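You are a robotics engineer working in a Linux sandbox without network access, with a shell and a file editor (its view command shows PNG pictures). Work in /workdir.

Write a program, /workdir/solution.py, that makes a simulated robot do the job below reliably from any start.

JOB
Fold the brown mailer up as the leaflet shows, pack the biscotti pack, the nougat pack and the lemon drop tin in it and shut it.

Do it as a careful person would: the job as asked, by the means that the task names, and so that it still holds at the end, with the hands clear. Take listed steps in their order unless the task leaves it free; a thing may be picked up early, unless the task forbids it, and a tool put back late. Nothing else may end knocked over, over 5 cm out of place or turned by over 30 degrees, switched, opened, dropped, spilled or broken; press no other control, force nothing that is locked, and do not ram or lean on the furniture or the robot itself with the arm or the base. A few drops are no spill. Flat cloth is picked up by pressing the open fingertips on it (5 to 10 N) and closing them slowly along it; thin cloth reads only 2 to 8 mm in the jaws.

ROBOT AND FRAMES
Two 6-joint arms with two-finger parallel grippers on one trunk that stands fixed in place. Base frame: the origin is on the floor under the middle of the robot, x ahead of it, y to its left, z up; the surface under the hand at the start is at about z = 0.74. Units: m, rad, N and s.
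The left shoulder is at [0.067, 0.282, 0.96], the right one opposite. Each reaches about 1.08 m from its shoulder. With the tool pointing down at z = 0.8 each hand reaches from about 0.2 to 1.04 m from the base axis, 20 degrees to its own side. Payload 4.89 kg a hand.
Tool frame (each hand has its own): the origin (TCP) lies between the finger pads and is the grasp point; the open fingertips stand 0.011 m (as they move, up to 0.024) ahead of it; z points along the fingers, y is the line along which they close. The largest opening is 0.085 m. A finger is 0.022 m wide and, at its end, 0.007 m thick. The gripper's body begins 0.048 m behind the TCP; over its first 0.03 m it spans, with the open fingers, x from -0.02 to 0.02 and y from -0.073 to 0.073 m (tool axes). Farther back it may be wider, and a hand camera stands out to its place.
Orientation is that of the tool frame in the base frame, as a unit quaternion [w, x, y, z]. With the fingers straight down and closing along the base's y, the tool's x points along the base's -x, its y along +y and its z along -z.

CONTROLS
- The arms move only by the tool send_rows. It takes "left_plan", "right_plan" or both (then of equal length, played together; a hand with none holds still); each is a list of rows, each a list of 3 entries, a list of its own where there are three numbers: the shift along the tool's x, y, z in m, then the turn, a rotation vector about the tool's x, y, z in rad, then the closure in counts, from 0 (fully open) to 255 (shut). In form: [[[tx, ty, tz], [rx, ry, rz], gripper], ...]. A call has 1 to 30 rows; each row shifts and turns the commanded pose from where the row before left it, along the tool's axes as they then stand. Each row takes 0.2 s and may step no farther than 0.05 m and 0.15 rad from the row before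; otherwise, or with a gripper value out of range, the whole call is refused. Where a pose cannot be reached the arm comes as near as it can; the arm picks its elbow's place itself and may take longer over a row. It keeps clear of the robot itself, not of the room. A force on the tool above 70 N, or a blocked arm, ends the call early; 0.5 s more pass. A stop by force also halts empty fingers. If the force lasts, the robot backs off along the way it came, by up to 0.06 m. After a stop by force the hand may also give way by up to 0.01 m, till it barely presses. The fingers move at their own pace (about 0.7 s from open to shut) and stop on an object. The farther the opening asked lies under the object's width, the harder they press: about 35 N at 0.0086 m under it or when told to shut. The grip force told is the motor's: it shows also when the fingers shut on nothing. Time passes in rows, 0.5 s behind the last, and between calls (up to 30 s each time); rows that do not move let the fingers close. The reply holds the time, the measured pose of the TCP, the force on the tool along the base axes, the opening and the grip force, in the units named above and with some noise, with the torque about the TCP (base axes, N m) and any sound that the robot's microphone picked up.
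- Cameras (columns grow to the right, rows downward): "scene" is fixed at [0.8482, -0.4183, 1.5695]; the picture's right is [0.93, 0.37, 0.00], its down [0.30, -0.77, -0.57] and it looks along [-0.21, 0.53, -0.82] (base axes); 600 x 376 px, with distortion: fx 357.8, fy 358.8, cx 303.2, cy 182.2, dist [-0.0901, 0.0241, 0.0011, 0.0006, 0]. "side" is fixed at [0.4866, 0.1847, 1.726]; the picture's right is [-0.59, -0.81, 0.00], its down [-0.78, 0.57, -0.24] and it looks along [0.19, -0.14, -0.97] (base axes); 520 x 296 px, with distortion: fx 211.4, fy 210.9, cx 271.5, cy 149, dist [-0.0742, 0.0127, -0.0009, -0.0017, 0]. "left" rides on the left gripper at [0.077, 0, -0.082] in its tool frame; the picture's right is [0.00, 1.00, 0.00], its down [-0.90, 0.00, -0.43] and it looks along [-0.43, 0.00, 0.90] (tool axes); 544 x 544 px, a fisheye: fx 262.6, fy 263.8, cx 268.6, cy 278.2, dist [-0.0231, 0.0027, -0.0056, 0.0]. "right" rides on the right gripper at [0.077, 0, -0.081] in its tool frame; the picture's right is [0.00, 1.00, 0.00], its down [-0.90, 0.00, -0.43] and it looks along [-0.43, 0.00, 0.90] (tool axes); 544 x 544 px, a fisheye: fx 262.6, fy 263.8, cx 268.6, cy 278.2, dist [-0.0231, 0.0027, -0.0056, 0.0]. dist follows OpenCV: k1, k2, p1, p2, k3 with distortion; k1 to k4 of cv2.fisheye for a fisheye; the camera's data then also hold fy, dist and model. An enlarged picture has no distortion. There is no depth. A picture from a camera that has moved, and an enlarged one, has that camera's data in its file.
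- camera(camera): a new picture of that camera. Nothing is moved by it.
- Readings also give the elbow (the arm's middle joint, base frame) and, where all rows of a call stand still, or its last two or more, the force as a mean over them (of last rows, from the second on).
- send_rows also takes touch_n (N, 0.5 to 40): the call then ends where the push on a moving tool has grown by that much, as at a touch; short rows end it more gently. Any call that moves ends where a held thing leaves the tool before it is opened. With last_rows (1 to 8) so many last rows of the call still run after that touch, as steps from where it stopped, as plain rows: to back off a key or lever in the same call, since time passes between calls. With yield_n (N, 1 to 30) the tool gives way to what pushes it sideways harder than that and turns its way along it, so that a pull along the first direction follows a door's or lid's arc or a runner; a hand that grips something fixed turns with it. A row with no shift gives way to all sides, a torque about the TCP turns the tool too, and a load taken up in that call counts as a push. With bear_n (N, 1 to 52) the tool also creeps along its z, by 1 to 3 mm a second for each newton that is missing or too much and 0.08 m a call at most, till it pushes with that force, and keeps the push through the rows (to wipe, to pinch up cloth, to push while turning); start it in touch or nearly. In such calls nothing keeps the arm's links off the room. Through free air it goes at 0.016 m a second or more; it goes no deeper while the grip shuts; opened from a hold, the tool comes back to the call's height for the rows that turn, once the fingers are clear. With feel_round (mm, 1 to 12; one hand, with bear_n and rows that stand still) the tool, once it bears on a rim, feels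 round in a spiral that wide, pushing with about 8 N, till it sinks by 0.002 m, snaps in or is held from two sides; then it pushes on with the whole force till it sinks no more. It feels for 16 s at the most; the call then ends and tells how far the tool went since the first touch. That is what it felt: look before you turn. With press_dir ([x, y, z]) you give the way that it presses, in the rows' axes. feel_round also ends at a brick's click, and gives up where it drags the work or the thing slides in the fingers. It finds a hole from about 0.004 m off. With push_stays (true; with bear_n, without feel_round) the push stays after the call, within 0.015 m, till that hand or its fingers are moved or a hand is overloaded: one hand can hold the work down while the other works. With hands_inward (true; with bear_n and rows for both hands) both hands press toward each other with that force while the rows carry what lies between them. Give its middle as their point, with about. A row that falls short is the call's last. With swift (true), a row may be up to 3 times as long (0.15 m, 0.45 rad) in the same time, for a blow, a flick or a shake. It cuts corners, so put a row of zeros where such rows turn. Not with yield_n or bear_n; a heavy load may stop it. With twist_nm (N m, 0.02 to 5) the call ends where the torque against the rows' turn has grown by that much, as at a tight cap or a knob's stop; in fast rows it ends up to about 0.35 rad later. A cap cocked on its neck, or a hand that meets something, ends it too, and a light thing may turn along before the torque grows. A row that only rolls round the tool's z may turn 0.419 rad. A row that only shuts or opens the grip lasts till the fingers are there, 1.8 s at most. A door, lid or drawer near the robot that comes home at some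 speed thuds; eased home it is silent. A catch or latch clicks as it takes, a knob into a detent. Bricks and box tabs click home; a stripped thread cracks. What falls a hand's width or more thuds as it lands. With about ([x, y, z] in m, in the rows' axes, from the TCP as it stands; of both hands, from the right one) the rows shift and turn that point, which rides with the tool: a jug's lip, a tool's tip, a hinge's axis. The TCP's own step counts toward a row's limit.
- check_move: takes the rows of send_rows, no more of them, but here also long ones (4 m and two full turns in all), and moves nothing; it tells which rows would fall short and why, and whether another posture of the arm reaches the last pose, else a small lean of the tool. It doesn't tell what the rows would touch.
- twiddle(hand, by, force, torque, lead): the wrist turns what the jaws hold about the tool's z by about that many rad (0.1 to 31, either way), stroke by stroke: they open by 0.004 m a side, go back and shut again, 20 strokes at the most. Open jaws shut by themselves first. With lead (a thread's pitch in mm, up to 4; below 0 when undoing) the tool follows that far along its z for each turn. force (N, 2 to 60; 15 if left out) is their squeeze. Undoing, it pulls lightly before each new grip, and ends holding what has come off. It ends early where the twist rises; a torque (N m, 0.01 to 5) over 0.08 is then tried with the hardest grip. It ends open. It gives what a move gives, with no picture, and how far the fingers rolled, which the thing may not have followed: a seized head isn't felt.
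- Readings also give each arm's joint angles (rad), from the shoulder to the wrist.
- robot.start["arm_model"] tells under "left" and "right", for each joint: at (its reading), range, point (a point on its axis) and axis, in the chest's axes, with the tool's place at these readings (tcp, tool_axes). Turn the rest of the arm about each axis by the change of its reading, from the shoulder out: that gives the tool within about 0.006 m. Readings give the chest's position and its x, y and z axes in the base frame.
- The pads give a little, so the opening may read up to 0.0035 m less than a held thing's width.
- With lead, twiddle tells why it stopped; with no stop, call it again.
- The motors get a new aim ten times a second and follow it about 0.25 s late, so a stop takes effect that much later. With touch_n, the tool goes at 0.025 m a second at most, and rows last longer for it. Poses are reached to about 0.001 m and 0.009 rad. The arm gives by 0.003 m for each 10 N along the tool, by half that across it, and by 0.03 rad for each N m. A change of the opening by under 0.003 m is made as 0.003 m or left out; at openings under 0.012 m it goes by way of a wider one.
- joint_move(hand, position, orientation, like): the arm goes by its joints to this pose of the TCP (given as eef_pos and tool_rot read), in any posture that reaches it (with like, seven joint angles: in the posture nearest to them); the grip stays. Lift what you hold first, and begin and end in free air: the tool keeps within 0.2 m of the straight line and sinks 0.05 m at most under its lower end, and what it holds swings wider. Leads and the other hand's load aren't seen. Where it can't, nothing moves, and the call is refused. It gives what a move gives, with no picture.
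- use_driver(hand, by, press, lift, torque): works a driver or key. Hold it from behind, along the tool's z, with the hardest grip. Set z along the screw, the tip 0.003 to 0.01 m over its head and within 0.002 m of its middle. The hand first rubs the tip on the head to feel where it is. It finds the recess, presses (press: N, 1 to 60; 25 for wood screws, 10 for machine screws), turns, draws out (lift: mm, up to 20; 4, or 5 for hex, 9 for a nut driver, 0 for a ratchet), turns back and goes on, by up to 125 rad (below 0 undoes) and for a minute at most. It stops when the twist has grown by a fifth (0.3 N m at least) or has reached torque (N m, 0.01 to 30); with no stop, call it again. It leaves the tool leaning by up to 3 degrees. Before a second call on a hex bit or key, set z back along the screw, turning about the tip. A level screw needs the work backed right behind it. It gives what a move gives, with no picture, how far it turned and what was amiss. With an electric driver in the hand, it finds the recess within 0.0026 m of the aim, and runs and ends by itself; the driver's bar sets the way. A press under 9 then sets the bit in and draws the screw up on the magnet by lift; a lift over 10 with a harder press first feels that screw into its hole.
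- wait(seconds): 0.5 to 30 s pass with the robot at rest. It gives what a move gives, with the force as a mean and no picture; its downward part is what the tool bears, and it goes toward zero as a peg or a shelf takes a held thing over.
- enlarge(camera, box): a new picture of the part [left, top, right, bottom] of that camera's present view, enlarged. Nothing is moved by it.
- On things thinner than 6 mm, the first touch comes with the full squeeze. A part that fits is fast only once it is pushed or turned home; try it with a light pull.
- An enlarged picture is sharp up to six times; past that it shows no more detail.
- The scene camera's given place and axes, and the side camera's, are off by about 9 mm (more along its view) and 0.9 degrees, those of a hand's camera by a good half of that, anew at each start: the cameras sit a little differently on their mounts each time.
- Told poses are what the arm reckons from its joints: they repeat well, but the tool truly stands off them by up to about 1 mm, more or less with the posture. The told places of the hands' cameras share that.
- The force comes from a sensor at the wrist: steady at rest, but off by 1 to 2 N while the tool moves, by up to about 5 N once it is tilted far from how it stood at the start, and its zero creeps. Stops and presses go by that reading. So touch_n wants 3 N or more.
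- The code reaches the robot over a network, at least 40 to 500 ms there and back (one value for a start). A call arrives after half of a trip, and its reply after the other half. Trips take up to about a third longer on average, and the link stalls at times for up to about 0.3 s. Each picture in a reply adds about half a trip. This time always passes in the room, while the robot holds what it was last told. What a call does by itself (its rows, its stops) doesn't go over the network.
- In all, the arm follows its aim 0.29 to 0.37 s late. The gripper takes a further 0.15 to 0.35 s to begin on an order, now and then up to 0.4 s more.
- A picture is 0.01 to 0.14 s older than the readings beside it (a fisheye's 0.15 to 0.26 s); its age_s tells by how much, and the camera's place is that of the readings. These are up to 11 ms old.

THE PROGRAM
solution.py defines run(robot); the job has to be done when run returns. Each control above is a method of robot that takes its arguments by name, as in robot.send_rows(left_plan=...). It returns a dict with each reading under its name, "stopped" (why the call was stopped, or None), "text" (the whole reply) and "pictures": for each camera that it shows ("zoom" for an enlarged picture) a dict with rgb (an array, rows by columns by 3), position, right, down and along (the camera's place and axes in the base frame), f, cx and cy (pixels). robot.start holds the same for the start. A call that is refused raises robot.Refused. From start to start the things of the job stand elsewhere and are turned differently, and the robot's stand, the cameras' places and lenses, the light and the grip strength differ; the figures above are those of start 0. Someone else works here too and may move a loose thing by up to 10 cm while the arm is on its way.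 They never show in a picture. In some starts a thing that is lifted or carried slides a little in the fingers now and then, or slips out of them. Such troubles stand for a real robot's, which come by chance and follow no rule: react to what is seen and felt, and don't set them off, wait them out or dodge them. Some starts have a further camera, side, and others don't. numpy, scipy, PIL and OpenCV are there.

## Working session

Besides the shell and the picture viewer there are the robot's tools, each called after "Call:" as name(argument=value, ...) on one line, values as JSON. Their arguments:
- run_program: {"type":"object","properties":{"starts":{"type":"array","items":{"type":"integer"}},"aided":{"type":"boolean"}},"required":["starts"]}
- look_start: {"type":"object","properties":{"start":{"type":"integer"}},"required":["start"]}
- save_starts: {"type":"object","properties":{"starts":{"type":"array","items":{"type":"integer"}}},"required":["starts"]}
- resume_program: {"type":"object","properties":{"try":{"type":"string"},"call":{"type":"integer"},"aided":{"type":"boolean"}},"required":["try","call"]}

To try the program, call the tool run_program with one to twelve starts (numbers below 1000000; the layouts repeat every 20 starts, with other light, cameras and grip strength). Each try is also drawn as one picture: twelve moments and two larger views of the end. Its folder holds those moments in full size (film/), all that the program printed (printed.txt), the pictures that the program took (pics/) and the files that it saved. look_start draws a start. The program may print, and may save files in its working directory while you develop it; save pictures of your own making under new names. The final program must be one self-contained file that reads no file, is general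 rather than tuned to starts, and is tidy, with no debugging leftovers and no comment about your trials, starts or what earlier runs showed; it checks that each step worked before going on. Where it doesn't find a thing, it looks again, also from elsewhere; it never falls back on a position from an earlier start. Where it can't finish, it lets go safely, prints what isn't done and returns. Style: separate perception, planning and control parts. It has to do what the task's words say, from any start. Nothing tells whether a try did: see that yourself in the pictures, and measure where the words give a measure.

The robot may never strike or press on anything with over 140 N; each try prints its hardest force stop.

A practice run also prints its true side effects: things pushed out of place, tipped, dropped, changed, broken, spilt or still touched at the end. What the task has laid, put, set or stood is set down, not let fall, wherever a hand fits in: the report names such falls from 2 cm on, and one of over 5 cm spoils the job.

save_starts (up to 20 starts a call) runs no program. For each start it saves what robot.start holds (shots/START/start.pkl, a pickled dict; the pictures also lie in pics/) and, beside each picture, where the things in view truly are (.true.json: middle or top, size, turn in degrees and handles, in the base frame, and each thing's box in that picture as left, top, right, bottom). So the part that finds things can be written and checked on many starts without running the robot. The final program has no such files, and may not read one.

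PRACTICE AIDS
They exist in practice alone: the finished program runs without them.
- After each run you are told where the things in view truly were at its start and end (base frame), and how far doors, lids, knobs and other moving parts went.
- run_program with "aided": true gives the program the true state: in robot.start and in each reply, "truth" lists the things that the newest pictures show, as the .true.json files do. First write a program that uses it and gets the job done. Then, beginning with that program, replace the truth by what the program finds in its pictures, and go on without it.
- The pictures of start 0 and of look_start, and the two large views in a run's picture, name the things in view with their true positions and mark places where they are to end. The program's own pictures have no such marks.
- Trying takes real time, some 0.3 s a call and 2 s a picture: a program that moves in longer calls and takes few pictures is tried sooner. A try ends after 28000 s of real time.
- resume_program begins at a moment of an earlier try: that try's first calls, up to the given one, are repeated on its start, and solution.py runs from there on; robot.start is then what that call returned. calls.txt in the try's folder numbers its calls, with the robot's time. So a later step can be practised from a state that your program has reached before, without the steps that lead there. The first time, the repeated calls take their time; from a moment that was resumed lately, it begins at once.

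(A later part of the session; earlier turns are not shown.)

```bash
cd /workdir; wc -l dev/*.py; cat dev/core.py
```

```text
   71 dev/base.py
   23 dev/cam.py
  172 dev/core.py
   47 dev/dbg.py
  224 dev/fold.py
   69 dev/geom.py
   16 dev/mont.py
  622 total
import numpy as np
import cv2
from scipy.spatial.transform import Rotation

LEFT, RIGHT = "left", "right"
HANDS = (LEFT, RIGHT)
X, Y, Z = np.eye(3)
OPEN, SHUT = 85.0, 0.0


def unit(v):
    v = np.asarray(v, float)
    return v / np.linalg.norm(v)


def sin(deg):
    return np.sin(np.radians(deg))


def cos(deg):
    return np.cos(np.radians(deg))


def turn(axis, deg):
    return Rotation.from_rotvec(unit(axis) * np.radians(deg)).as_matrix()


def wrap(deg, period=360.0):
    return (deg + period / 2) % period - period / 2


def other(hand):
    return RIGHT if hand == LEFT else LEFT


def axes(fingers, camera):
    """Tool axes with z along `fingers` and x (the camera's side) nearest to `camera`."""
    z = unit(fingers)
    x = unit(np.asarray(camera, float) - z * np.dot(camera, z))
    return np.column_stack([x, np.cross(z, x), z])


def leaning(toward, deg):
    """Direction of fingers that point down while the hand leans toward a side."""
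    return -cos(deg) * Z - sin(deg) * unit(toward)


def tip_ahead(opening):
    """How far the fingertips stand ahead of the TCP at this opening."""
    return 11.0 + 0.935 * (np.sqrt(57.1 ** 2 - (opening / 2 - 4.9) ** 2) - 43.0)


class Pose:
    """TCP place (mm), tool axes and jaw opening (mm) in the base frame."""

    def __init__(self, p, R, opening):
        self.p, self.R, self.opening = np.array(p, float), np.array(R, float), float(opening)

    def shifted(self, by):
        return Pose(self.p + by, self.R, self.opening)

    def opened(self, opening):
        return Pose(self.p, self.R, opening)

    def tip(self):
        return self.p + self.R[:, 2] * tip_ahead(self.opening)


class Frame:
    """An upright frame on the table."""

    def __init__(self, origin, yaw):
        self.origin, self.yaw, self.R = np.array(origin, float), float(yaw), turn(Z, yaw)

    def point(self, p):
        return self.origin + np.asarray(p, float) @ self.R.T

    def local(self, p):
        return (np.asarray(p, float) - self.origin) @ self.R

    def pose(self, at, R, opening=SHUT, finger=(0, 0, 0)):
        """The pose that puts a spot of the hand (tool axes, from between the fingertips) at a place."""
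        R = self.R @ R
        return Pose(self.point(at) - R @ (np.array(finger, float) + [0, 0, tip_ahead(opening)]), R, opening)


class Arms:
    """Turns absolute poses into rows and keeps track of the commanded poses."""

    def __init__(self, robot):
        self.robot, self.reply = robot, robot.start
        self.aim = {}
        for hand in HANDS:
            self.aim[hand] = self.measured(hand)
            self.aim[hand].opening = SHUT if self.opening(hand) < 3 else min(OPEN, self.opening(hand))

    def measured(self, hand):
        w, x, y, z = self.reply[hand + "_tool_rot"]
        return Pose(np.array(self.reply[hand + "_eef_pos"]) * 1000, Rotation.from_quat([x, y, z, w]).as_matrix(),
                    self.opening(hand))

    def opening(self, hand):
        return self.reply[hand + "_opening"] * 1000

    def force(self, hand):
        return np.array(self.reply[hand + "_contact_force"])

    def resync(self, hand):
        self.aim[hand] = self.measured(hand).opened(self.aim[hand].opening)

    @staticmethod
    def between(a, b, step, swing):
        rv = Rotation.from_matrix(a.R.T @ b.R).as_rotvec()
        n = max(1, int(np.ceil(max(np.linalg.norm(b.p - a.p) / step, np.linalg.norm(rv) / swing))))
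        return [Pose(a.p + (b.p - a.p) * k / n, a.R @ Rotation.from_rotvec(rv * k / n).as_matrix(), b.opening)
                for k in range(1, n + 1)]

    def track(self, hand, way, step, swing):
        poses = [self.aim[hand]]
        for pose in [way] if isinstance(way, Pose) else way:
            poses += self.between(poses[-1], pose, step, swing)
        return poses

    @staticmethod
    def rows(poses):
        return [[(a.R.T @ (b.p - a.p) / 1000).tolist(), Rotation.from_matrix(a.R.T @ b.R).as_rotvec().tolist(),
                 int(round(255 * (1 - np.clip(b.opening / OPEN, 0, 1))))] for a, b in zip(poses, poses[1:])]

    def move(self, ways, step=40.0, swing=0.14, **options):
        """Moves one or both hands through their poses; tells whether they got to the end."""
        tracks = {hand: self.track(hand, way, step, swing) for hand, way in ways.items()}
        length = max(len(t) for t in tracks.values())
        for t in tracks.values():
            t += [t[-1]] * (length - len(t))
        for k in range(0, length - 1, 30):
            parts = {hand: t[k:k + 31] for hand, t in tracks.items()}
            self.reply = self.robot.send_rows(**{h + "_plan": self.rows(t) for h, t in parts.items()}, **options)
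            for hand, part in parts.items():
                self.aim[hand] = part[-1]
                if self.reply["stopped"]:
                    self.resync(hand)
            if self.reply["stopped"]:
                return False
        return True

    def go(self, hand, way, **options):
        return self.move({hand: way}, **options)

    def shift(self, hand, by, **options):
        return self.go(hand, self.aim[hand].shifted(by), **options)

    def grip(self, hand, opening):
        return self.go(hand, self.aim[hand].opened(opening))

    def touch(self, hand, by, newton=3.0):
        """Moves slowly until the hand meets something; tells whether it did."""
        return not self.shift(hand, by, touch_n=newton)

    def arrive(self, hand, way, **options):
        """Moves through free air and takes the pose reached as the new reference."""
        way = [way] if isinstance(way, Pose) else list(way)
        done = self.go(hand, way + way[-1:], **options)
        self.resync(hand)
        return done

    def bear(self, hand, by, direction, newton, rows):
        """Shifts the hand while it keeps pushing along a direction."""
        a = self.aim[hand]
        poses = [a.shifted(np.asarray(by) * k / rows) for k in range(rows + 1)]
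        self.reply = self.robot.send_rows(**{hand + "_plan": self.rows(poses)}, bear_n=newton, push_stays=True,
                                          press_dir=(a.R.T @ unit(direction)).tolist())
        self.resync(hand)
```

```bash
cd /workdir; cat dev/fold.py; cat dev/dbg.py; cat dev/geom.py; cat dev/mk.sh dev/lg.sh
```

```text
HALF_X, HALF_Y, CARD, WALL = 98.2, 54.0, 2.8, 57.7
SIDE = {LEFT: -1.0, RIGHT: 1.0}


class Crease:
    """A fold line with the direction in which its panel lies when flat and the one to which it rises."""

    def __init__(self, origin, out, up=Z):
        self.origin, self.out, self.up = np.array(origin, float), unit(out), unit(up)

    def along(self, deg):
        return cos(deg) * self.out + sin(deg) * self.up

    def behind(self, deg):
        return sin(deg) * self.out - cos(deg) * self.up

    def at(self, deg, radius, off=0.0):
        return self.origin + radius * self.along(deg) + off * self.behind(deg)


def pad(R, opening, toward):
    """The middle of the tip of that finger's pad which stands on the given side."""
    return np.array([0, np.sign(R[:, 1] @ toward) * opening / 2, 0])


def corner(R, toward):
    """The spot of the shut fingertips that stands out most toward a direction."""
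    d = R.T @ unit(toward)
    return np.array([11 * np.clip(d[0] * 6, -1, 1), 5 * np.clip(d[1] * 6, -1, 1), 0])


def hold(arms, hand, box, at, R, newton, opening=SHUT):
    low = corner(R, -Z) * [1, opening == SHUT, 0]
    arms.arrive(hand, [box.pose([*at, 110], R, opening, low), box.pose([*at, 20], R, opening, low)])
    arms.go(hand, box.pose([*at, CARD + 1], R, opening, low), step=8)
    arms.bear(hand, np.zeros(3), -Z, newton, 5)


def let_go(arms, hand, up=110):
    arms.shift(hand, 35 * Z, step=12)
    arms.resync(hand)
    arms.shift(hand, (up - 20) * Z)


def prise(arms, hand, box, crease, length, newton, camera, stages, opening=OPEN):
    R = axes(leaning(crease.out, np.degrees(4.6 / opening)), camera)
    finger = pad(R, opening, crease.out)
    start = crease.at(0, length + 6) * [1, 1, 0]
    arms.arrive(hand, [box.pose(start + 90 * Z, R, opening, finger), box.pose(start + 7 * Z, R, opening, finger)])
    idle = arms.force(hand)[2]
    arms.touch(hand, -14 * Z); show(arms, box, 'touch', hand)
    for _ in range(6):
        arms.go(hand, [arms.aim[hand].shifted(-0.6 * Z)] * 3); show(arms, box, 'settle', hand)
        if arms.force(hand)[2] - idle > 1.2: break
    arms.shift(hand, box.R @ (-7 * crease.out), step=2.5); show(arms, box, 'slid', hand)
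    arms.bear(hand, np.zeros(3), box.R @ -crease.out, newton, 5)
    show(arms, box, 'edge', hand)
    for a, b in zip((0,) + stages, stages):
        by = crease.at(b, length) - crease.at(a, length)
        arms.bear(hand, box.R @ by, box.R @ -crease.along((a + b) / 2), newton, int(max(3, np.linalg.norm(by) / 7)))
    show(arms, box, 'lifted', hand)
    arms.shift(hand, box.R @ crease.along(stages[-1]) * 30, step=10)
    arms.resync(hand)


def cradle(box, crease, length, deg, slope, camera, opening, overlap=14.0, off=CARD / 2):
    """The pose in which the outer finger, rising at `slope`, carries a panel's end."""
    R = axes(-crease.along(slope), camera)
    tip = crease.at(deg, length, off) - overlap * crease.along(max(deg, slope))
    return box.pose(tip, R, opening, pad(R, opening, crease.behind(slope)))


def pinch(box, crease, deg, radius, camera, opening=SHUT):
    R = axes(-crease.along(deg), camera)
    return box.pose(crease.at(deg, radius), R, SHUT).opened(opening)


def carried(pose, old, new):
    """The pose that keeps its place on a thing which moves from one frame to another."""
    return Pose(new.point(old.local(pose.p)), new.R @ old.R.T @ pose.R, pose.opening)


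def steps(a, b, size):
    return np.linspace(a, b, int(np.ceil(abs(b - a) / size)) + 1)[1:]


def swung(box, crease, pose, deg):
    """The pose turned about a fold line."""
    Q, centre = turn(box.R @ np.cross(crease.out, crease.up), deg), box.point(crease.origin)
    return Pose(centre + Q @ (pose.p - centre), Q @ pose.R, pose.opening)


FRONT = Crease([0, -HALF_Y, CARD / 2], -Y)
BACK = Crease([0, HALF_Y, CARD / 2], Y)


def front_grip(box, hand, deg=90, x=25, opening=SHUT, lean=0):
    s = SIDE[hand]
    R = axes(-cos(lean) * FRONT.along(deg) - sin(lean) * s * X, s * X)
    return box.pose(FRONT.at(deg, 36) + s * x * X, R).opened(opening)


def under_lid(box, hand, deg, x, r):
    s = SIDE[hand]
    d, b = leaning(s * X, 45), BACK.behind(deg)
    y = -s * unit(b - d * (b @ d))
    R = np.column_stack([np.cross(y, d), y, d])
    return box.pose(BACK.at(deg, r, CARD / 2) + s * x * X + (87 - x) * b * (d @ b) / abs(d[0]), R, OPEN, [0, -s * OPEN / 2, 0])


def grip_front(arms, hand, box, deg):
    g = front_grip(box, hand, deg, 50, 40, 18)
    arms.arrive(hand, [g.shifted(-120 * g.R[:, 2]), g.shifted(-45 * g.R[:, 2])])
    arms.go(hand, g, step=15); arms.grip(hand, SHUT)
    arms.go(hand, [front_grip(box, hand, d, 50, SHUT, 18) for d in steps(deg - 0.01, 90, 4)])


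def push_ear(arms, hand, box, wall, deg, to=148, again=False, wait=0):
    s = SIDE[hand]
    stages = [0, 60, 90, 115, 140, 160]
    outward, backward, wall_deg = {FRONT: ([35, 35, 35, 30, 22, 15], [12, 3, 0, -3, -8, -14], [deg] * 6),
                                   BACK: ([40, 40, 35, 25, 15, 10], [15, -5, -25, -30, -35, -35], deg + np.array([0, 8, 12, 8, -1, -7]))}[wall]
    def at(a, off=CARD / 2):
        out, back, tilt = (np.interp(a, stages, v) for v in (outward, backward, wall_deg))
        ear = Crease(wall.at(tilt, 28) + s * 94.8 * X, s * X, -wall.behind(tilt))
        R = axes(-wall.along(tilt) - np.tan(np.radians(out)) * s * X - np.tan(np.radians(back)) * wall.behind(tilt), s * X)
        return box.pose(ear.at(a, 37, off), R, SHUT, corner(R, -ear.behind(a)))
    start = at(0, 18)
    arms.go(hand, [start.shifted(-90 * start.R[:, 2] + 50 * Z), start.shifted(-45 * start.R[:, 2]), start], step=25)
    arms.go(hand, [at(e) for e in steps(0, to, 10)]); show(arms, box, 'ear', hand)
    if again: arms.go(hand, [at(e) for e in steps(to, 60, 10)] + [at(e) for e in steps(60, to, 10)])
    if wait: arms.robot.wait(seconds=wait)
    last = at(80, 25)
    arms.go(hand, [at(e) for e in steps(to, 80, 14)] + [last, last.shifted(-70 * last.R[:, 2])])


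def lid_grip(box, hand, deg=90, opening=SHUT):
    s = SIDE[hand]
    upright = box.pose(BACK.at(90, 142) + s * 56 * X, axes(leaning(s * X, 45), s * X))
    return swung(box, BACK, upright, deg - 90).opened(opening)


def grip_lid(arms, hand, box, deg):
    g = lid_grip(box, hand, deg, OPEN)
    arms.arrive(hand, [g.shifted(-110 * g.R[:, 2]), g.shifted(-50 * g.R[:, 2])])
    arms.go(hand, g, step=15); arms.grip(hand, SHUT)
    arms.go(hand, [lid_grip(box, hand, d) for d in steps(deg - 0.01, 90, 4)] + [lid_grip(box, hand).shifted(-1.0 * Z)])


def withdraw(arms, hand, opening=40, by=110):
    arms.grip(hand, opening); arms.shift(hand, -by * arms.aim[hand].R[:, 2])


def side_crease(hand):
    return Crease([SIDE[hand] * HALF_X, 0, CARD / 2], SIDE[hand] * X)


def raise_side(arms, hand, box, hoist):
    side, holder = side_crease(hand), other(hand)
    def grip(deg, slope, opening=SHUT):
        root = side.at(deg, 58) + 7 * side.along((deg + slope) / 2)
        return box.pose(root + 28 * side.along(slope), axes(-side.along(slope) + 0.14 * Y, -Y)).opened(opening)
    low, g = cradle(box, side, 121.3, 11.5, 45, -Y, 40, 25), arms.aim[holder]
    out = box.R @ side.out
    arms.move({holder: g.shifted(box.R @ hoist), hand: low.shifted(45 * out + 70 * Z)}, step=25)
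    arms.arrive(hand, low.shifted(45 * out)); arms.go(hand, low, step=10); show(arms, box, 'under', hand)
    arms.go(holder, g, step=12); show(arms, box, 'down', hand)
    arms.go(hand, grip(13, 45, 40), step=5)
    arms.grip(hand, SHUT); assert arms.opening(hand) > 1.5
    for a, b in ((13, 50), (50, 92)):
        arms.go(hand, [grip(d, np.interp(d, [13, 92], [45, 95])) for d in steps(a, b, 5)]); show(arms, box, f'side{b}', hand)
    arms.go(hand, [grip(d, d + 3) for d in steps(92, 62, 7)])
    withdraw(arms, hand, 50, 60); show(arms, box, f'sidefree', hand)


def straddle(box, hand, x, z, opening, lean=45, y=-6):
    return box.pose([SIDE[hand] * (x + opening / 2), y, z], axes(leaning(-Y, lean), -Y), opening)


def presser(box, hand, z):
    return box.pose([SIDE[hand] * 92, 20, z], axes(leaning(-Y, 6), -SIDE[hand] * X))


def roll(arms, hand, box):
    at = lambda *a: straddle(box, hand, *a)
    arms.arrive(hand, [at(215, 130, 80, 15, 0), at(215, 68, 80, 15, 0)])
    arms.go(hand, [at(165, 82, 80, 25, 0), at(110, 96, 80, 35, 3)], step=12); show(arms, box, 'up', hand)
    arms.go(hand, [at(92, 95, 80, 45, 3), at(78, 82, 80, 45, 3), at(73, 68, 80, 45, 3)], step=8); show(arms, box, 'A', hand)
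    for x, z, w in ((73, 55, 80), (70, 50, 38), (72, 41, 30), (78, 36, 23), (84, 34, 17), (88, 33, 13)):
        arms.go(hand, at(x, z, w, 45, 3), step=3); show(arms, box, f'C{z} {w}', hand)


def fold_front(arms, box, look):
    hold(arms, LEFT, box, (-5, 12), axes(leaning([-1, 0.6, 0], 42), [-1, -1, 0]), 38)
    front = Crease([25, -HALF_Y, CARD / 2], -Y)
    prise(arms, RIGHT, box, front, WALL, 15, X, (10, 22, 35, 48), 50)
    box = look()
    s = cradle(box, front, WALL, 19, 58, X, 36)
    arms.arrive(RIGHT, [s.shifted(box.R @ [0, -25, 50]), s.shifted(box.R @ [0, -25, 0])])
    arms.go(RIGHT, [cradle(box, front, WALL, d, 58, X, 36) for d in (19, 30, 40, 50, 58)], step=6)
    arms.go(RIGHT, pinch(box, front, 58, 36, X, 36), step=3); arms.grip(RIGHT, 0); show(arms, box, 'pinched', RIGHT); assert arms.opening(RIGHT) > 1.5
    let_go(arms, LEFT); arms.go(LEFT, box.pose([-200, 0, 200], axes(-Z, -Y)))
    arms.go(RIGHT, [pinch(box, front, d, 38, X) for d in steps(58, 142, 7)]); arms.robot.wait(seconds=10); show(arms, box, 'over', RIGHT)
    arms.go(RIGHT, [pinch(box, front, d, 38, X) for d in steps(142, 90, 7)])
    return box


def fold_back(arms, box):
    g = arms.aim[RIGHT]
    low = under_lid(box, LEFT, 7.5, 72, 169)
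    arms.move({RIGHT: [g.shifted(box.R @ [0, 5, 55]), g.shifted(box.R @ [0, 19, 110])], LEFT: low.shifted(box.R @ [-40, 0, 70])}, step=20)
    arms.arrive(LEFT, low.shifted(box.R @ [-40, 0, 0]))
    arms.go(LEFT, low, step=10); show(arms, box, 'under', LEFT)
    arms.go(RIGHT, [g.shifted(box.R @ [0, 5, 55]), g], step=15); show(arms, box, 'down', LEFT)
    arms.grip(RIGHT, 30); arms.shift(RIGHT, 60 * Z)
    hold(arms, RIGHT, box, (0, -10), axes(leaning([1, -0.6, 0], 20), [0, -1, 0]), 30); show(arms, box, 'held', RIGHT)
    arms.go(LEFT, [under_lid(box, LEFT, d, np.interp(d, [7.5, 90], [72, 62]), np.interp(d, [7.5, 90], [169, 148])) for d in steps(7.5, 90, 5)]); show(arms, box, 'up', LEFT)
    arms.shift(LEFT, box.R @ [0, 41, 0], step=15); arms.grip(LEFT, 0); arms.shift(LEFT, 1.5 * Z); show(arms, box, 'pinch', LEFT); assert arms.opening(LEFT) > 1.5
    let_go(arms, RIGHT); arms.go(RIGHT, box.pose([250, -50, 200], axes(-Z, -Y)))
    g = arms.aim[LEFT]
    arms.go(LEFT, [swung(box, BACK, g, d) for d in steps(0, 53, 6)]); show(arms, box, 'over', LEFT)
    arms.go(LEFT, [swung(box, BACK, g, d) for d in steps(53, -15, 6)]); withdraw(arms, LEFT, 50, 70); show(arms, box, 'free', LEFT)

# ---- DEBUG ----
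np.set_printoptions(precision=1, suppress=True, linewidth=220)
_log = open('log.txt', 'w')
def log(*a): print(*a, file=_log, flush=True)
SHORT = {'left': 'L', 'right': 'R', 'front': 'f', 'back': 'b', 'ear': 'E', 'wall': '', 'outer': 'out', 'inner': 'in', 'top': 'top', 'lid': 'lid', 'wing': 'W', 'tuck': 'tuck', 'flap': ''}
class Spy:
    def __init__(s, robot):
        s.r = robot; s.T = {}; s.n = 0; s.start = robot.start; s.Refused = robot.Refused; s.seen = set(); s.note(robot.start)
    def note(s, r):
        if r.get('truth'):
            s.seen = set()
            for t in r['truth']:
                n = t['name'].replace('brown mailer ', ''); s.T[n] = t; s.seen.add(n)
    def __getattr__(s, name):
        def f(**k):
            r = getattr(s.r, name)(**k); s.n += 1; s.note(r)
            if r.get('stopped') and 'as much as' not in r['stopped']: log('  STOP', s.n, r['stopped'][:200])
            for line in r.get('text', '').split('\n'):
                if any(w in line for w in ('sound', 'heard', 'short', 'click')) and line != r.get('stopped'): log('  NOTE', s.n, line[:200])
            return r
        return f
    def frame(s):
        t = s.T['brown mailer']; return Frame([t['centre'][0] * 1000, t['centre'][1] * 1000, 740], t['yaw'])
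    def angles(s):
        return ' '.join(''.join(SHORT[w] for w in n.split()) + f"={t['now']:.0f}" for n, t in sorted(s.T.items()) if 'now' in t and abs(t['now']) > 1.5 and n in s.seen)
    def snap(s, cam='scene', size=300, z=40):
        c = s.cams[cam] if hasattr(s, 'cams') else None
        if c is None: return s.camera(camera=cam)
        p = s.frame().point([0, 20, z]) / 1000 - c['position']; d = p @ c['along']
        u, v = c['f'] * (p @ c['right']) / d + c['cx'], c['f'] * (p @ c['down']) / d + c['cy']; w = c['f'] * size / 1000 / d
        H, W = c['rgb'].shape[:2]
        return s.enlarge(camera=cam, box=[int(max(0, u - w)), int(max(0, v - w * .62)), int(min(W, u + w)), int(min(H, v + w * .62))])
def spy(robot):
    S = Spy(robot); P = robot.start.get('pictures') or {}
    S.cams = {c: (P[c] if c in P else S.camera(camera=c)['pictures'][c]) for c in ('scene', 'side')}
    return S
def show(arms, B, tag, hand=None):
    S = arms.robot; out = f'{S.n:3d} {tag:10s}'
    for h in ([hand, other(hand)] if hand else []):
        out += f" {h[0].upper()}"
        if h == hand: out += f"{B.local(arms.measured(h).tip())} w{arms.opening(h):.0f} "
        out += f"F{B.R.T @ arms.force(h)}"
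    if 'brown mailer' in S.T:
        f = S.frame(); t = S.T['brown mailer']
        out += f" box{B.local(f.origin)[:2].round()} {wrap(f.yaw - B.yaw):.0f}" + (f" tilt{t['tilt']}" if t['tilt'] else '') + ('' if 'brown mailer' in S.seen else '?')
    log(out, '|', S.angles())
"""offline clearance model (dev only)"""
import numpy as np, cv2
exec(open('/workdir/dev/core.py').read())
def _box(c,h,R=np.eye(3)): return ('b',np.array(c,float),np.array(h,float),R)
def _link(a,b,hx,t,sg):
    a=np.array([0,sg*a[0],a[1]]);b=np.array([0,sg*b[0],b[1]]);z=unit(b-a)
    return _box((a+b)/2,[hx,t,np.linalg.norm(b-a)/2+t*.7],np.column_stack([X,np.cross(z,X),z]))
def hand_parts(w):
    T=tip_ahead(w); P={}; a=np.degrees(np.arcsin(37.6/57.1)-np.arcsin((w/2-4.9)/57.1))
    K=(30.6+31.5*cos(a)+4.1*sin(a), -138.4+54.9+31.5*sin(a)-4.1*cos(a))
    for sg,n in ((1,'+'),(-1,'-')):
        P['tip'+n]=_box([0,sg*(w/2+3.5),T-19],[11,3.5,19])
        P['fing'+n]=_link((w/2+6,T-34),(w/2+25,T-51),8,5.5,sg)
        P['inner'+n]=_link((w/2+7.8,T-45),(12.7,-77),19,5.5,sg)
        P['outer'+n]=_link((w/2+25,T-51),K,13.5,5.5,sg)
        P['knuck'+n]=_link(K,(30.6,-83.5),10,6,sg)
    P['palm']=_box([0,0,-74],[20,22,11]); P['body']=('c',np.array([0,0,-135.]),np.array([38,57.]),np.eye(3))
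    P['wrist']=('c',np.array([0,0,-240.]),np.array([42,50.]),np.eye(3))
    P['plug']=_box([-48,0,-112],[15,17,19]); P['cam']=_box([82,0,-95],[14,14,14],turn(Y,-25.5)); P['stalk']=_box([58,0,-118],[22,5,6],turn(Y,-25))
    return P
def sdf(part,pts):
    k,c,h,R=part; q=(pts-c)@R
    d=np.abs(q)-h if k=='b' else np.stack([np.hypot(q[:,0],q[:,1])-h[0],np.abs(q[:,2])-h[1]],1)
    return np.linalg.norm(np.maximum(d,0),axis=1)+np.minimum(d.max(1),0)
def surf(part,n=6):
    k,c,h,R=part
    if k=='c': return np.array([[h[0]*cos(a),h[0]*sin(a),z] for a in range(0,360,20) for z in np.linspace(-h[1],h[1],n)])+c
    g=np.stack(np.meshgrid(*[np.linspace(-1,1,3)]*3),-1).reshape(-1,3); return (g*h)@R.T+c
def _fill(poly,res=2.5):
    poly=np.array(poly,np.float32); lo,hi=poly.min(0),poly.max(0)
    g=[(u,v) for u in np.arange(lo[0],hi[0],res*1.6) for v in np.arange(lo[1],hi[1],res*1.6) if cv2.pointPolygonTest(poly,(float(u),float(v)),False)>=0]
    for a,b in zip(poly,np.roll(poly,-1,0)): g+=[tuple(a+(b-a)*t) for t in np.linspace(0,1,int(np.linalg.norm(b-a)/res)+2)]
    return np.array(g)
rect=lambda u1,v0,v1:[(0,v0),(u1,v0),(u1,v1),(0,v1)]
SH={k:_fill(p) for k,p in dict(base=[(-98,-54),(98,-54),(98,54),(-98,54)],wall=rect(57.7,-94.8,94.8),ear=[(0,3),(0,56),(26,54),(50,40),(50,5)],out=rect(58,-54,54),top=rect(7,-52,52),inn=[(0,-50),(56.3,-48),(59.3,-38),(59.3,38),(56.3,48),(0,50)],lid=rect(104.7,-86.9,86.9),wing=[(0,2),(15,7),(33,23),(49,48),(49,80),(0,98)],tuck=[(0,-82),(33,-82),(46,-76),(51,-62),(51,62),(46,76),(33,82),(0,82)]).items()}
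def card(**A):
    g=lambda k:A.get(k,A.get(k[1:],0) if k[0] in 'LR' else 0); o={}; h=1.4*Z
    put=lambda n,s,O,U,V:o.__setitem__(n,O+SH[s][:,:1]*U+SH[s][:,1:]*V)
    put('base','base',h,X,Y)
    for n,out in (('f',-Y),('b',Y)):
        t=g(n); U=cos(t)*out+sin(t)*Z; N=-sin(t)*out+cos(t)*Z; O=54*out+h; put(n,'wall',O,U,X)
        for sn,s in (('L',-1),('R',1)):
            e=g(sn+n+'E'); put(sn+n+'E','ear',O+s*94.8*X,cos(e)*s*X+sin(e)*N,U)
    t+=g('lid'); O=O+57.7*U; U=cos(t)*Y+sin(t)*Z; N=-sin(t)*Y+cos(t)*Z; put('lid','lid',O,U,X)
    for sn,s in (('L',-1),('R',1)):
        e=g(sn+'W'); put(sn+'W','wing',O+s*86.9*X,cos(e)*s*X+sin(e)*N,U)
    t+=g('tuck'); put('tuck','tuck',O+104.7*U,cos(t)*Y+sin(t)*Z,X)
    for sn,s in (('L',-1),('R',1)):
        O=s*98.2*X+h; t=0
        for n,sh,L in (('out','out',58),('top','top',7),('in','inn',0)):
            t+=g(sn+n); U=cos(t)*s*X+sin(t)*Z; put(sn+n,sh,O,U,Y); O=O+L*U
    return o
def clear(pose,C,lim=8,skip=()):
    """pairs nearer than lim (mm, to the card's face)"""
    res=[]; parts=hand_parts(pose.opening)
    for n,pts in C.items():
        q=(pts-pose.p)@pose.R
        for k,p in parts.items():
            if any(k.startswith(a) and n==b for a,b in skip): continue
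            d=sdf(p,q).min()-1.4
            if d<lim: res.append((round(d,1),k,n))
    for k,p in parts.items():
        d=(surf(p)@pose.R.T+pose.p)[:,2].min()
        if d<lim: res.append((round(d,1),k,'table'))
    return sorted(res)
def apart(a,b):
    A=hand_parts(a.opening);B=hand_parts(b.opening)
    return min((round(sdf(p,(surf(q)@b.R.T+b.p-a.p)@a.R).min()),k,l) for k,p in A.items() for l,q in B.items())
def fmt(r,n=4): return ' '.join(f'{k}/{p}:{d:.0f}' for d,k,p in r[:n])
#!/bin/bash
cd /workdir; cat dev/core.py dev/fold.py dev/dbg.py - > solution.py
#!/bin/bash
cat $(/workdir/dev/last.sh)/log.txt | sed 's/  */ /g; s/\[ /[/g; s/ \]/]/g; s/\. / /g; s/\.\]/]/g' | cut -c1-${1:-200}
```

```bash
cd /workdir; sed -n '/^def run/,$p' runs/032_start18/solution.py; sed -n '/^def run/,$p' runs/033_start18/solution.py; cat runs/033_start18/log.txt | cut -c1-220; cat runs/032_start18/log.txt | cut -c1-220
```

```text
def run(robot):
    S = spy(robot); A = Arms(S); B = S.frame(); A.aim[LEFT].opening = 0
    roll(A, RIGHT, B)
    withdraw(A, LEFT, 60, 80); A.shift(LEFT, B.R @ [0, -70, 20]); B2 = S.frame(); show(A, B, 'let', LEFT)
    A.go(LEFT, [presser(B2, RIGHT, 170).shifted(B.R @ [-110, -10, 0]), presser(B2, RIGHT, 90).shifted(B.R @ [-30, 0, 0])], step=25)
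    A.arrive(LEFT, presser(B2, RIGHT, 70)); S.snap()
    for z in (64, 62, 60, 58, 56, 54):
        A.go(LEFT, presser(B2, RIGHT, z), step=1); show(A, B, f'p{z}', LEFT); log('   w', A.opening(RIGHT))
    for w in (10, 6):
        A.grip(RIGHT, w); show(A, B, f'w{w}', LEFT)
    A.shift(LEFT, 30 * Z, step=5); show(A, B, 'off', LEFT); A.grip(RIGHT, 30); show(A, B, 'open', RIGHT); A.shift(LEFT, B.R @ [-100, 0, 80]); withdraw(A, RIGHT, 30); show(A, B, 'free', RIGHT); S.snap()
def run(robot):
    S = spy(robot); arms = A = Arms(S); box = B = S.frame(); A.aim[LEFT].opening = 0; hand = RIGHT
    at = lambda x, z, w: straddle(box, hand, x, z, w, 12, 0)
    arms.arrive(hand, [at(215, 130, 80), at(215, 68, 80)])
    arms.go(hand, [at(165, 82, 80), at(110, 96, 80)], step=12)
    arms.go(hand, [at(92, 90, 80), at(78, 76, 80), at(73, 62, 80), at(73, 50, 80)], step=8)
    for x, z, w in ((70, 46, 38), (74, 41, 28), (82, 39, 19), (88, 38, 13), (91, 38, 7)):
        arms.go(hand, at(x, z, w), step=3)
    show(A, B, 'pinch', hand); log(A.reply['right_finger_force'])
    for k in range(9):
        A.shift(hand, -4 * Z, step=1.5); show(A, B, 'wipe', hand); log('   grip', A.reply['right_finger_force'])
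        if A.force(hand)[2] > 56: break
    A.grip(hand, 24); show(A, B, 'open', hand); A.shift(hand, 100 * Z); show(A, B, 'free', hand)
  STOP 9 stopped in row 2 (right hand): the held thing left the tool; the commanded pose is now the measured one
 10 pinch      R[95.  -0.3 38.2] w9 F[ 1.8 -0.7 -1. ] LF[-2.  -0.2  0.8] box[0. 0.] 0 | b=87 f=80 lid=3 RbE=90 RfE=90 Rin=120 Rout=90 Rtop=59
10.3
 11 wipe       R[94.7 -0.1 38.1] w9 F[ 1.5 -2.3  8. ] LF[-2.3  0.2  1. ] box[0. 0.] 0 | b=87 f=80 lid=3 RbE=90 RfE=90 Rin=120 Rout=90 Rtop=59
   grip 9.3
 12 wipe       R[94.9  0.4 36.9] w9 F[ 4.1 -2.7 13.5] LF[-2.9  0.2  0.8] box[0. 0.] 0 | b=87 f=80 lid=3 RbE=90 RfE=90 Rin=119 Rout=90 Rtop=60
   grip 9.7
 13 wipe       R[94.6  1.  33.1] w9 F[ 3.9 -2.3 15.1] LF[-2.8  0.2  0.8] box[-1.  0.] 0 | b=87 f=81 lid=3 RbE=90 RfE=90 Rin=119 Rout=90 Rtop=61
   grip 10.8
 14 wipe       R[94.6  1.1 29.5] w9 F[ 2.3 -0.6 15.8] LF[-2.6  0.1  1.1] box[-1.  0.] 0 | b=87 f=81 lid=3 RbE=90 RfE=90 Rin=119 Rout=90 Rtop=61
   grip 10.5
 15 wipe       R[94.4  1.2 25.9] w9 F[ 2.4 -0.5 15.3] LF[-2.7  0.1  0.8] box[-1.  0.] 0 | b=87 f=81 lid=3 RbE=90 RfE=90 Rin=118 Rout=90 Rtop=61
   grip 10.1
 16 wipe       R[94.7  1.2 21. ] w9 F[ 2.3 -0.1 15.9] LF[-2.7  0.1  1.2] box[-1.  0.] 0 | b=87 f=81 lid=3 RbE=90 RfE=90 Rin=118 Rout=90 Rtop=61
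   grip 11.0
 17 wipe       R[94.3  1.1 17.7] w9 F[ 2.4 -0.2 15.7] LF[-2.4  0.   0.9] box[-1.  0.] 0 | b=87 f=81 lid=3 RbE=90 RfE=90 Rin=118 Rout=90 Rtop=62
   grip 10.4
 18 wipe       R[94.6  1.  13.7] w9 F[ 2.  -0.4 16.4] LF[-2.7  0.1  1.2] box[-1.  0.] 0 | b=87 f=81 lid=3 RbE=90 RfE=90 Rin=118 Rout=90 Rtop=62
   grip 10.7
 19 wipe       R[94.6  1.1  9.7] w9 F[ 2.4  0.2 15.9] LF[-2.5  0.   1.2] box[-1.  0.] 0 | b=87 f=81 lid=3 RbE=90 RfE=90 Rin=117 Rout=90 Rtop=62
   grip 11.0
 20 open       R[94.8  0.8  9.8] w24 F[-1.4  0.  -0.6] LF[ 0.9 -0.8  0.7] box[ 1. -0.] 0 | b=87 f=81 lid=3 RbE=90 RfE=89 Rin=112 Rout=90 Rtop=57
 21 free       R[ 94.4  -0.8 102.5] w24 F[-0.5 -0.7 -1.5] LF[ 0.2 -0.7  0.4] box[ 1. -1.] 0 | f=81 LbE=80 lid=4 RbE=84 RfE=80 Rin=70 Rout=52 Rtop=33
  4 up         R[149.5   2.4  96. ] w80 F[ 0.2 -1.7 -0.4] LF[-1.1 -1.   1.6] box[-1. -2.] 0 | b=86 LbE=80 lid=4 RbE=89 RfE=89 Rin=6 Rout=88 Rtop=5
  5 A          R[112.4   3.   70.3] w81 F[ 0.9 -2.1  2.5] LF[-1.2 -1.3  1.4] box[-1. -2.] 0 | f=79 LbE=80 lid=4 RbE=90 RfE=92 Rin=42 Rout=90 Rtop=50
  6 C55 80     R[112.1   2.7  57.3] w82 F[ 0.1 -2.3  4. ] LF[-1.3 -1.1  1.3] box[-1. -2.] 0 | b=86 f=80 lid=4 RbE=90 RfE=94 Rin=57 Rout=90 Rtop=69
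  7 C50 38     R[87.9  2.9 50.9] w38 F[-0.7 -1.8  0. ] LF[-0.  -0.6  1.5] box[0. 0.] 0 | b=87 f=80 lid=3 RbE=89 RfE=88 Rin=66 Rout=86 Rtop=64
  8 C41 30     R[85.8  2.6 42.4] w30 F[-0.  -1.7  2.1] LF[ 0.5 -0.7  2.8] box[0. 0.] 0 | b=87 f=80 lid=3 RbE=89 RfE=92 Rin=73 Rout=89 Rtop=69
  9 C36 23     R[88.8  3.  38.3] w21 F[ 0.4 -2.   3.6] LF[-1.9 -0.6  1.8] box[0. 0.] 0 | b=87 f=80 lid=3 RbE=90 RfE=93 Rin=90 Rout=90 Rtop=68
 10 C34 17     R[91.3  2.9 36. ] w17 F[-0.8 -2.4  3. ] LF[-1.9 -0.7  1.9] box[0. 0.] 0 | b=87 f=80 lid=3 RbE=90 RfE=91 Rin=98 Rout=90 Rtop=68
 11 C33 13     R[93.6  2.5 34.6] w14 F[ 0.2 -1.1  2.5] LF[-1.1 -0.5  1. ] box[0. 0.] 0 | b=87 f=81 lid=3 RbE=89 RfE=90 Rin=105 Rout=89 Rtop=68
 14 let        L[-117.6  -12.3  222.9] w60 F[ 0.3 -0.3  0.3] RF[ 0.1 -1.4  1.1] box[-0. -1.] 0 | b=82 f=81 RbE=89 RfE=90 Rin=106 Rout=90 Rtop=68
  STOP 16 stopped in row 2 (right hand): the held thing left the tool; the commanded pose is now the measured one
 18 p64        L[92.1 20.4 69.6] w0 F[-1.3  2.5  9.5] RF[ 0.9 -4.9 -8.6] box[-0. -1.] 0 | b=82 f=81 LfE=86 RbE=90 RfE=90 Rin=109 Rout=90 Rtop=67
   w 12.5
 19 p62        L[92.  19.9 68.3] w0 F[-1.   3.1 11.4] RF[  0.7  -5.5 -10.7] box[-0. -1.] 0 | b=82 f=81 LfE=86 RbE=90 RfE=90 Rin=109 Rout=90 Rtop=66
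   w 12.5
 20 p60        L[92.  20.3 67.2] w0 F[-2.1  3.6 12.9] RF[  1.2  -5.6 -12.2] box[-0. -1.] 0 | b=82 f=81 LfE=86 RbE=90 RfE=90 Rin=109 Rout=90 Rtop=66
   w 12.5
 21 p58        L[91.7 19.9 66.2] w0 F[-1.3  3.8 14.4] RF[  0.9  -5.8 -13.6] box[-0. -1.] 0 | b=82 f=81 LfE=86 RbE=90 RfE=90 Rin=109 Rout=90 Rtop=66
   w 12.5
 22 p56        L[91.7 20.4 64.6] w0 F[-1.2  4.  16.5] RF[  0.4  -6.3 -15.5] box[-0. -1.] 0 | b=82 f=81 LfE=86 RbE=90 RfE=90 Rin=109 Rout=90 Rtop=66
   w 12.5
 23 p54        L[91.9 20.5 63.6] w0 F[-2.1  3.5 18.2] RF[  0.7  -6.6 -16.3] box[-0. -1.] 0 | b=82 f=81 LfE=86 RbE=90 RfE=90 Rin=109 Rout=90 Rtop=66
   w 12.5
 24 w10        L[91.6 20.6 63.4] w0 F[-1.3  3.8 18.3] RF[  2.2  -6.5 -10.6] box[-0. -1.] 0 | b=82 f=82 LfE=86 RbE=90 RfE=90 Rin=112 Rout=90 Rtop=66
 25 w6         L[91.6 20.7 63.4] w0 F[-1.2  4.3 18.4] RF[  1.7  -6.3 -10.5] box[-0. -1.] 0 | b=82 f=82 LfE=86 RbE=90 RfE=90 Rin=114 Rout=90 Rtop=66
 26 off        L[91.4 19.3 84.5] w0 F[-0.  -0.3 -0.4] RF[ 0.2 -2.5 -2. ] box[-1. -1.] 0 tilt1 | b=82 f=82 LfE=86 RbE=90 RfE=90 Rin=114 Rout=90 Rtop=66
 27 open       R[93.9  0.3 31.4] w30 F[-0.3 -2.4 -0.8] LF[ 0.3 -0.3 -0.5] box[ 6. -1.] 1 | b=81 f=82 LfE=86 RbE=89 RfE=89 Rin=98 Rout=88 Rtop=55
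 30 free       R[ 95.9 -78.5 108. ] w30 F[-0.6 -2.4 -1.9] LF[-0.  -0.5 -0.4] box[ 18. -81.] -3 tilt18 | b=80 f=82 RbE=89 RfE=89 Rin=95 Rout=88 Rtop=52
```

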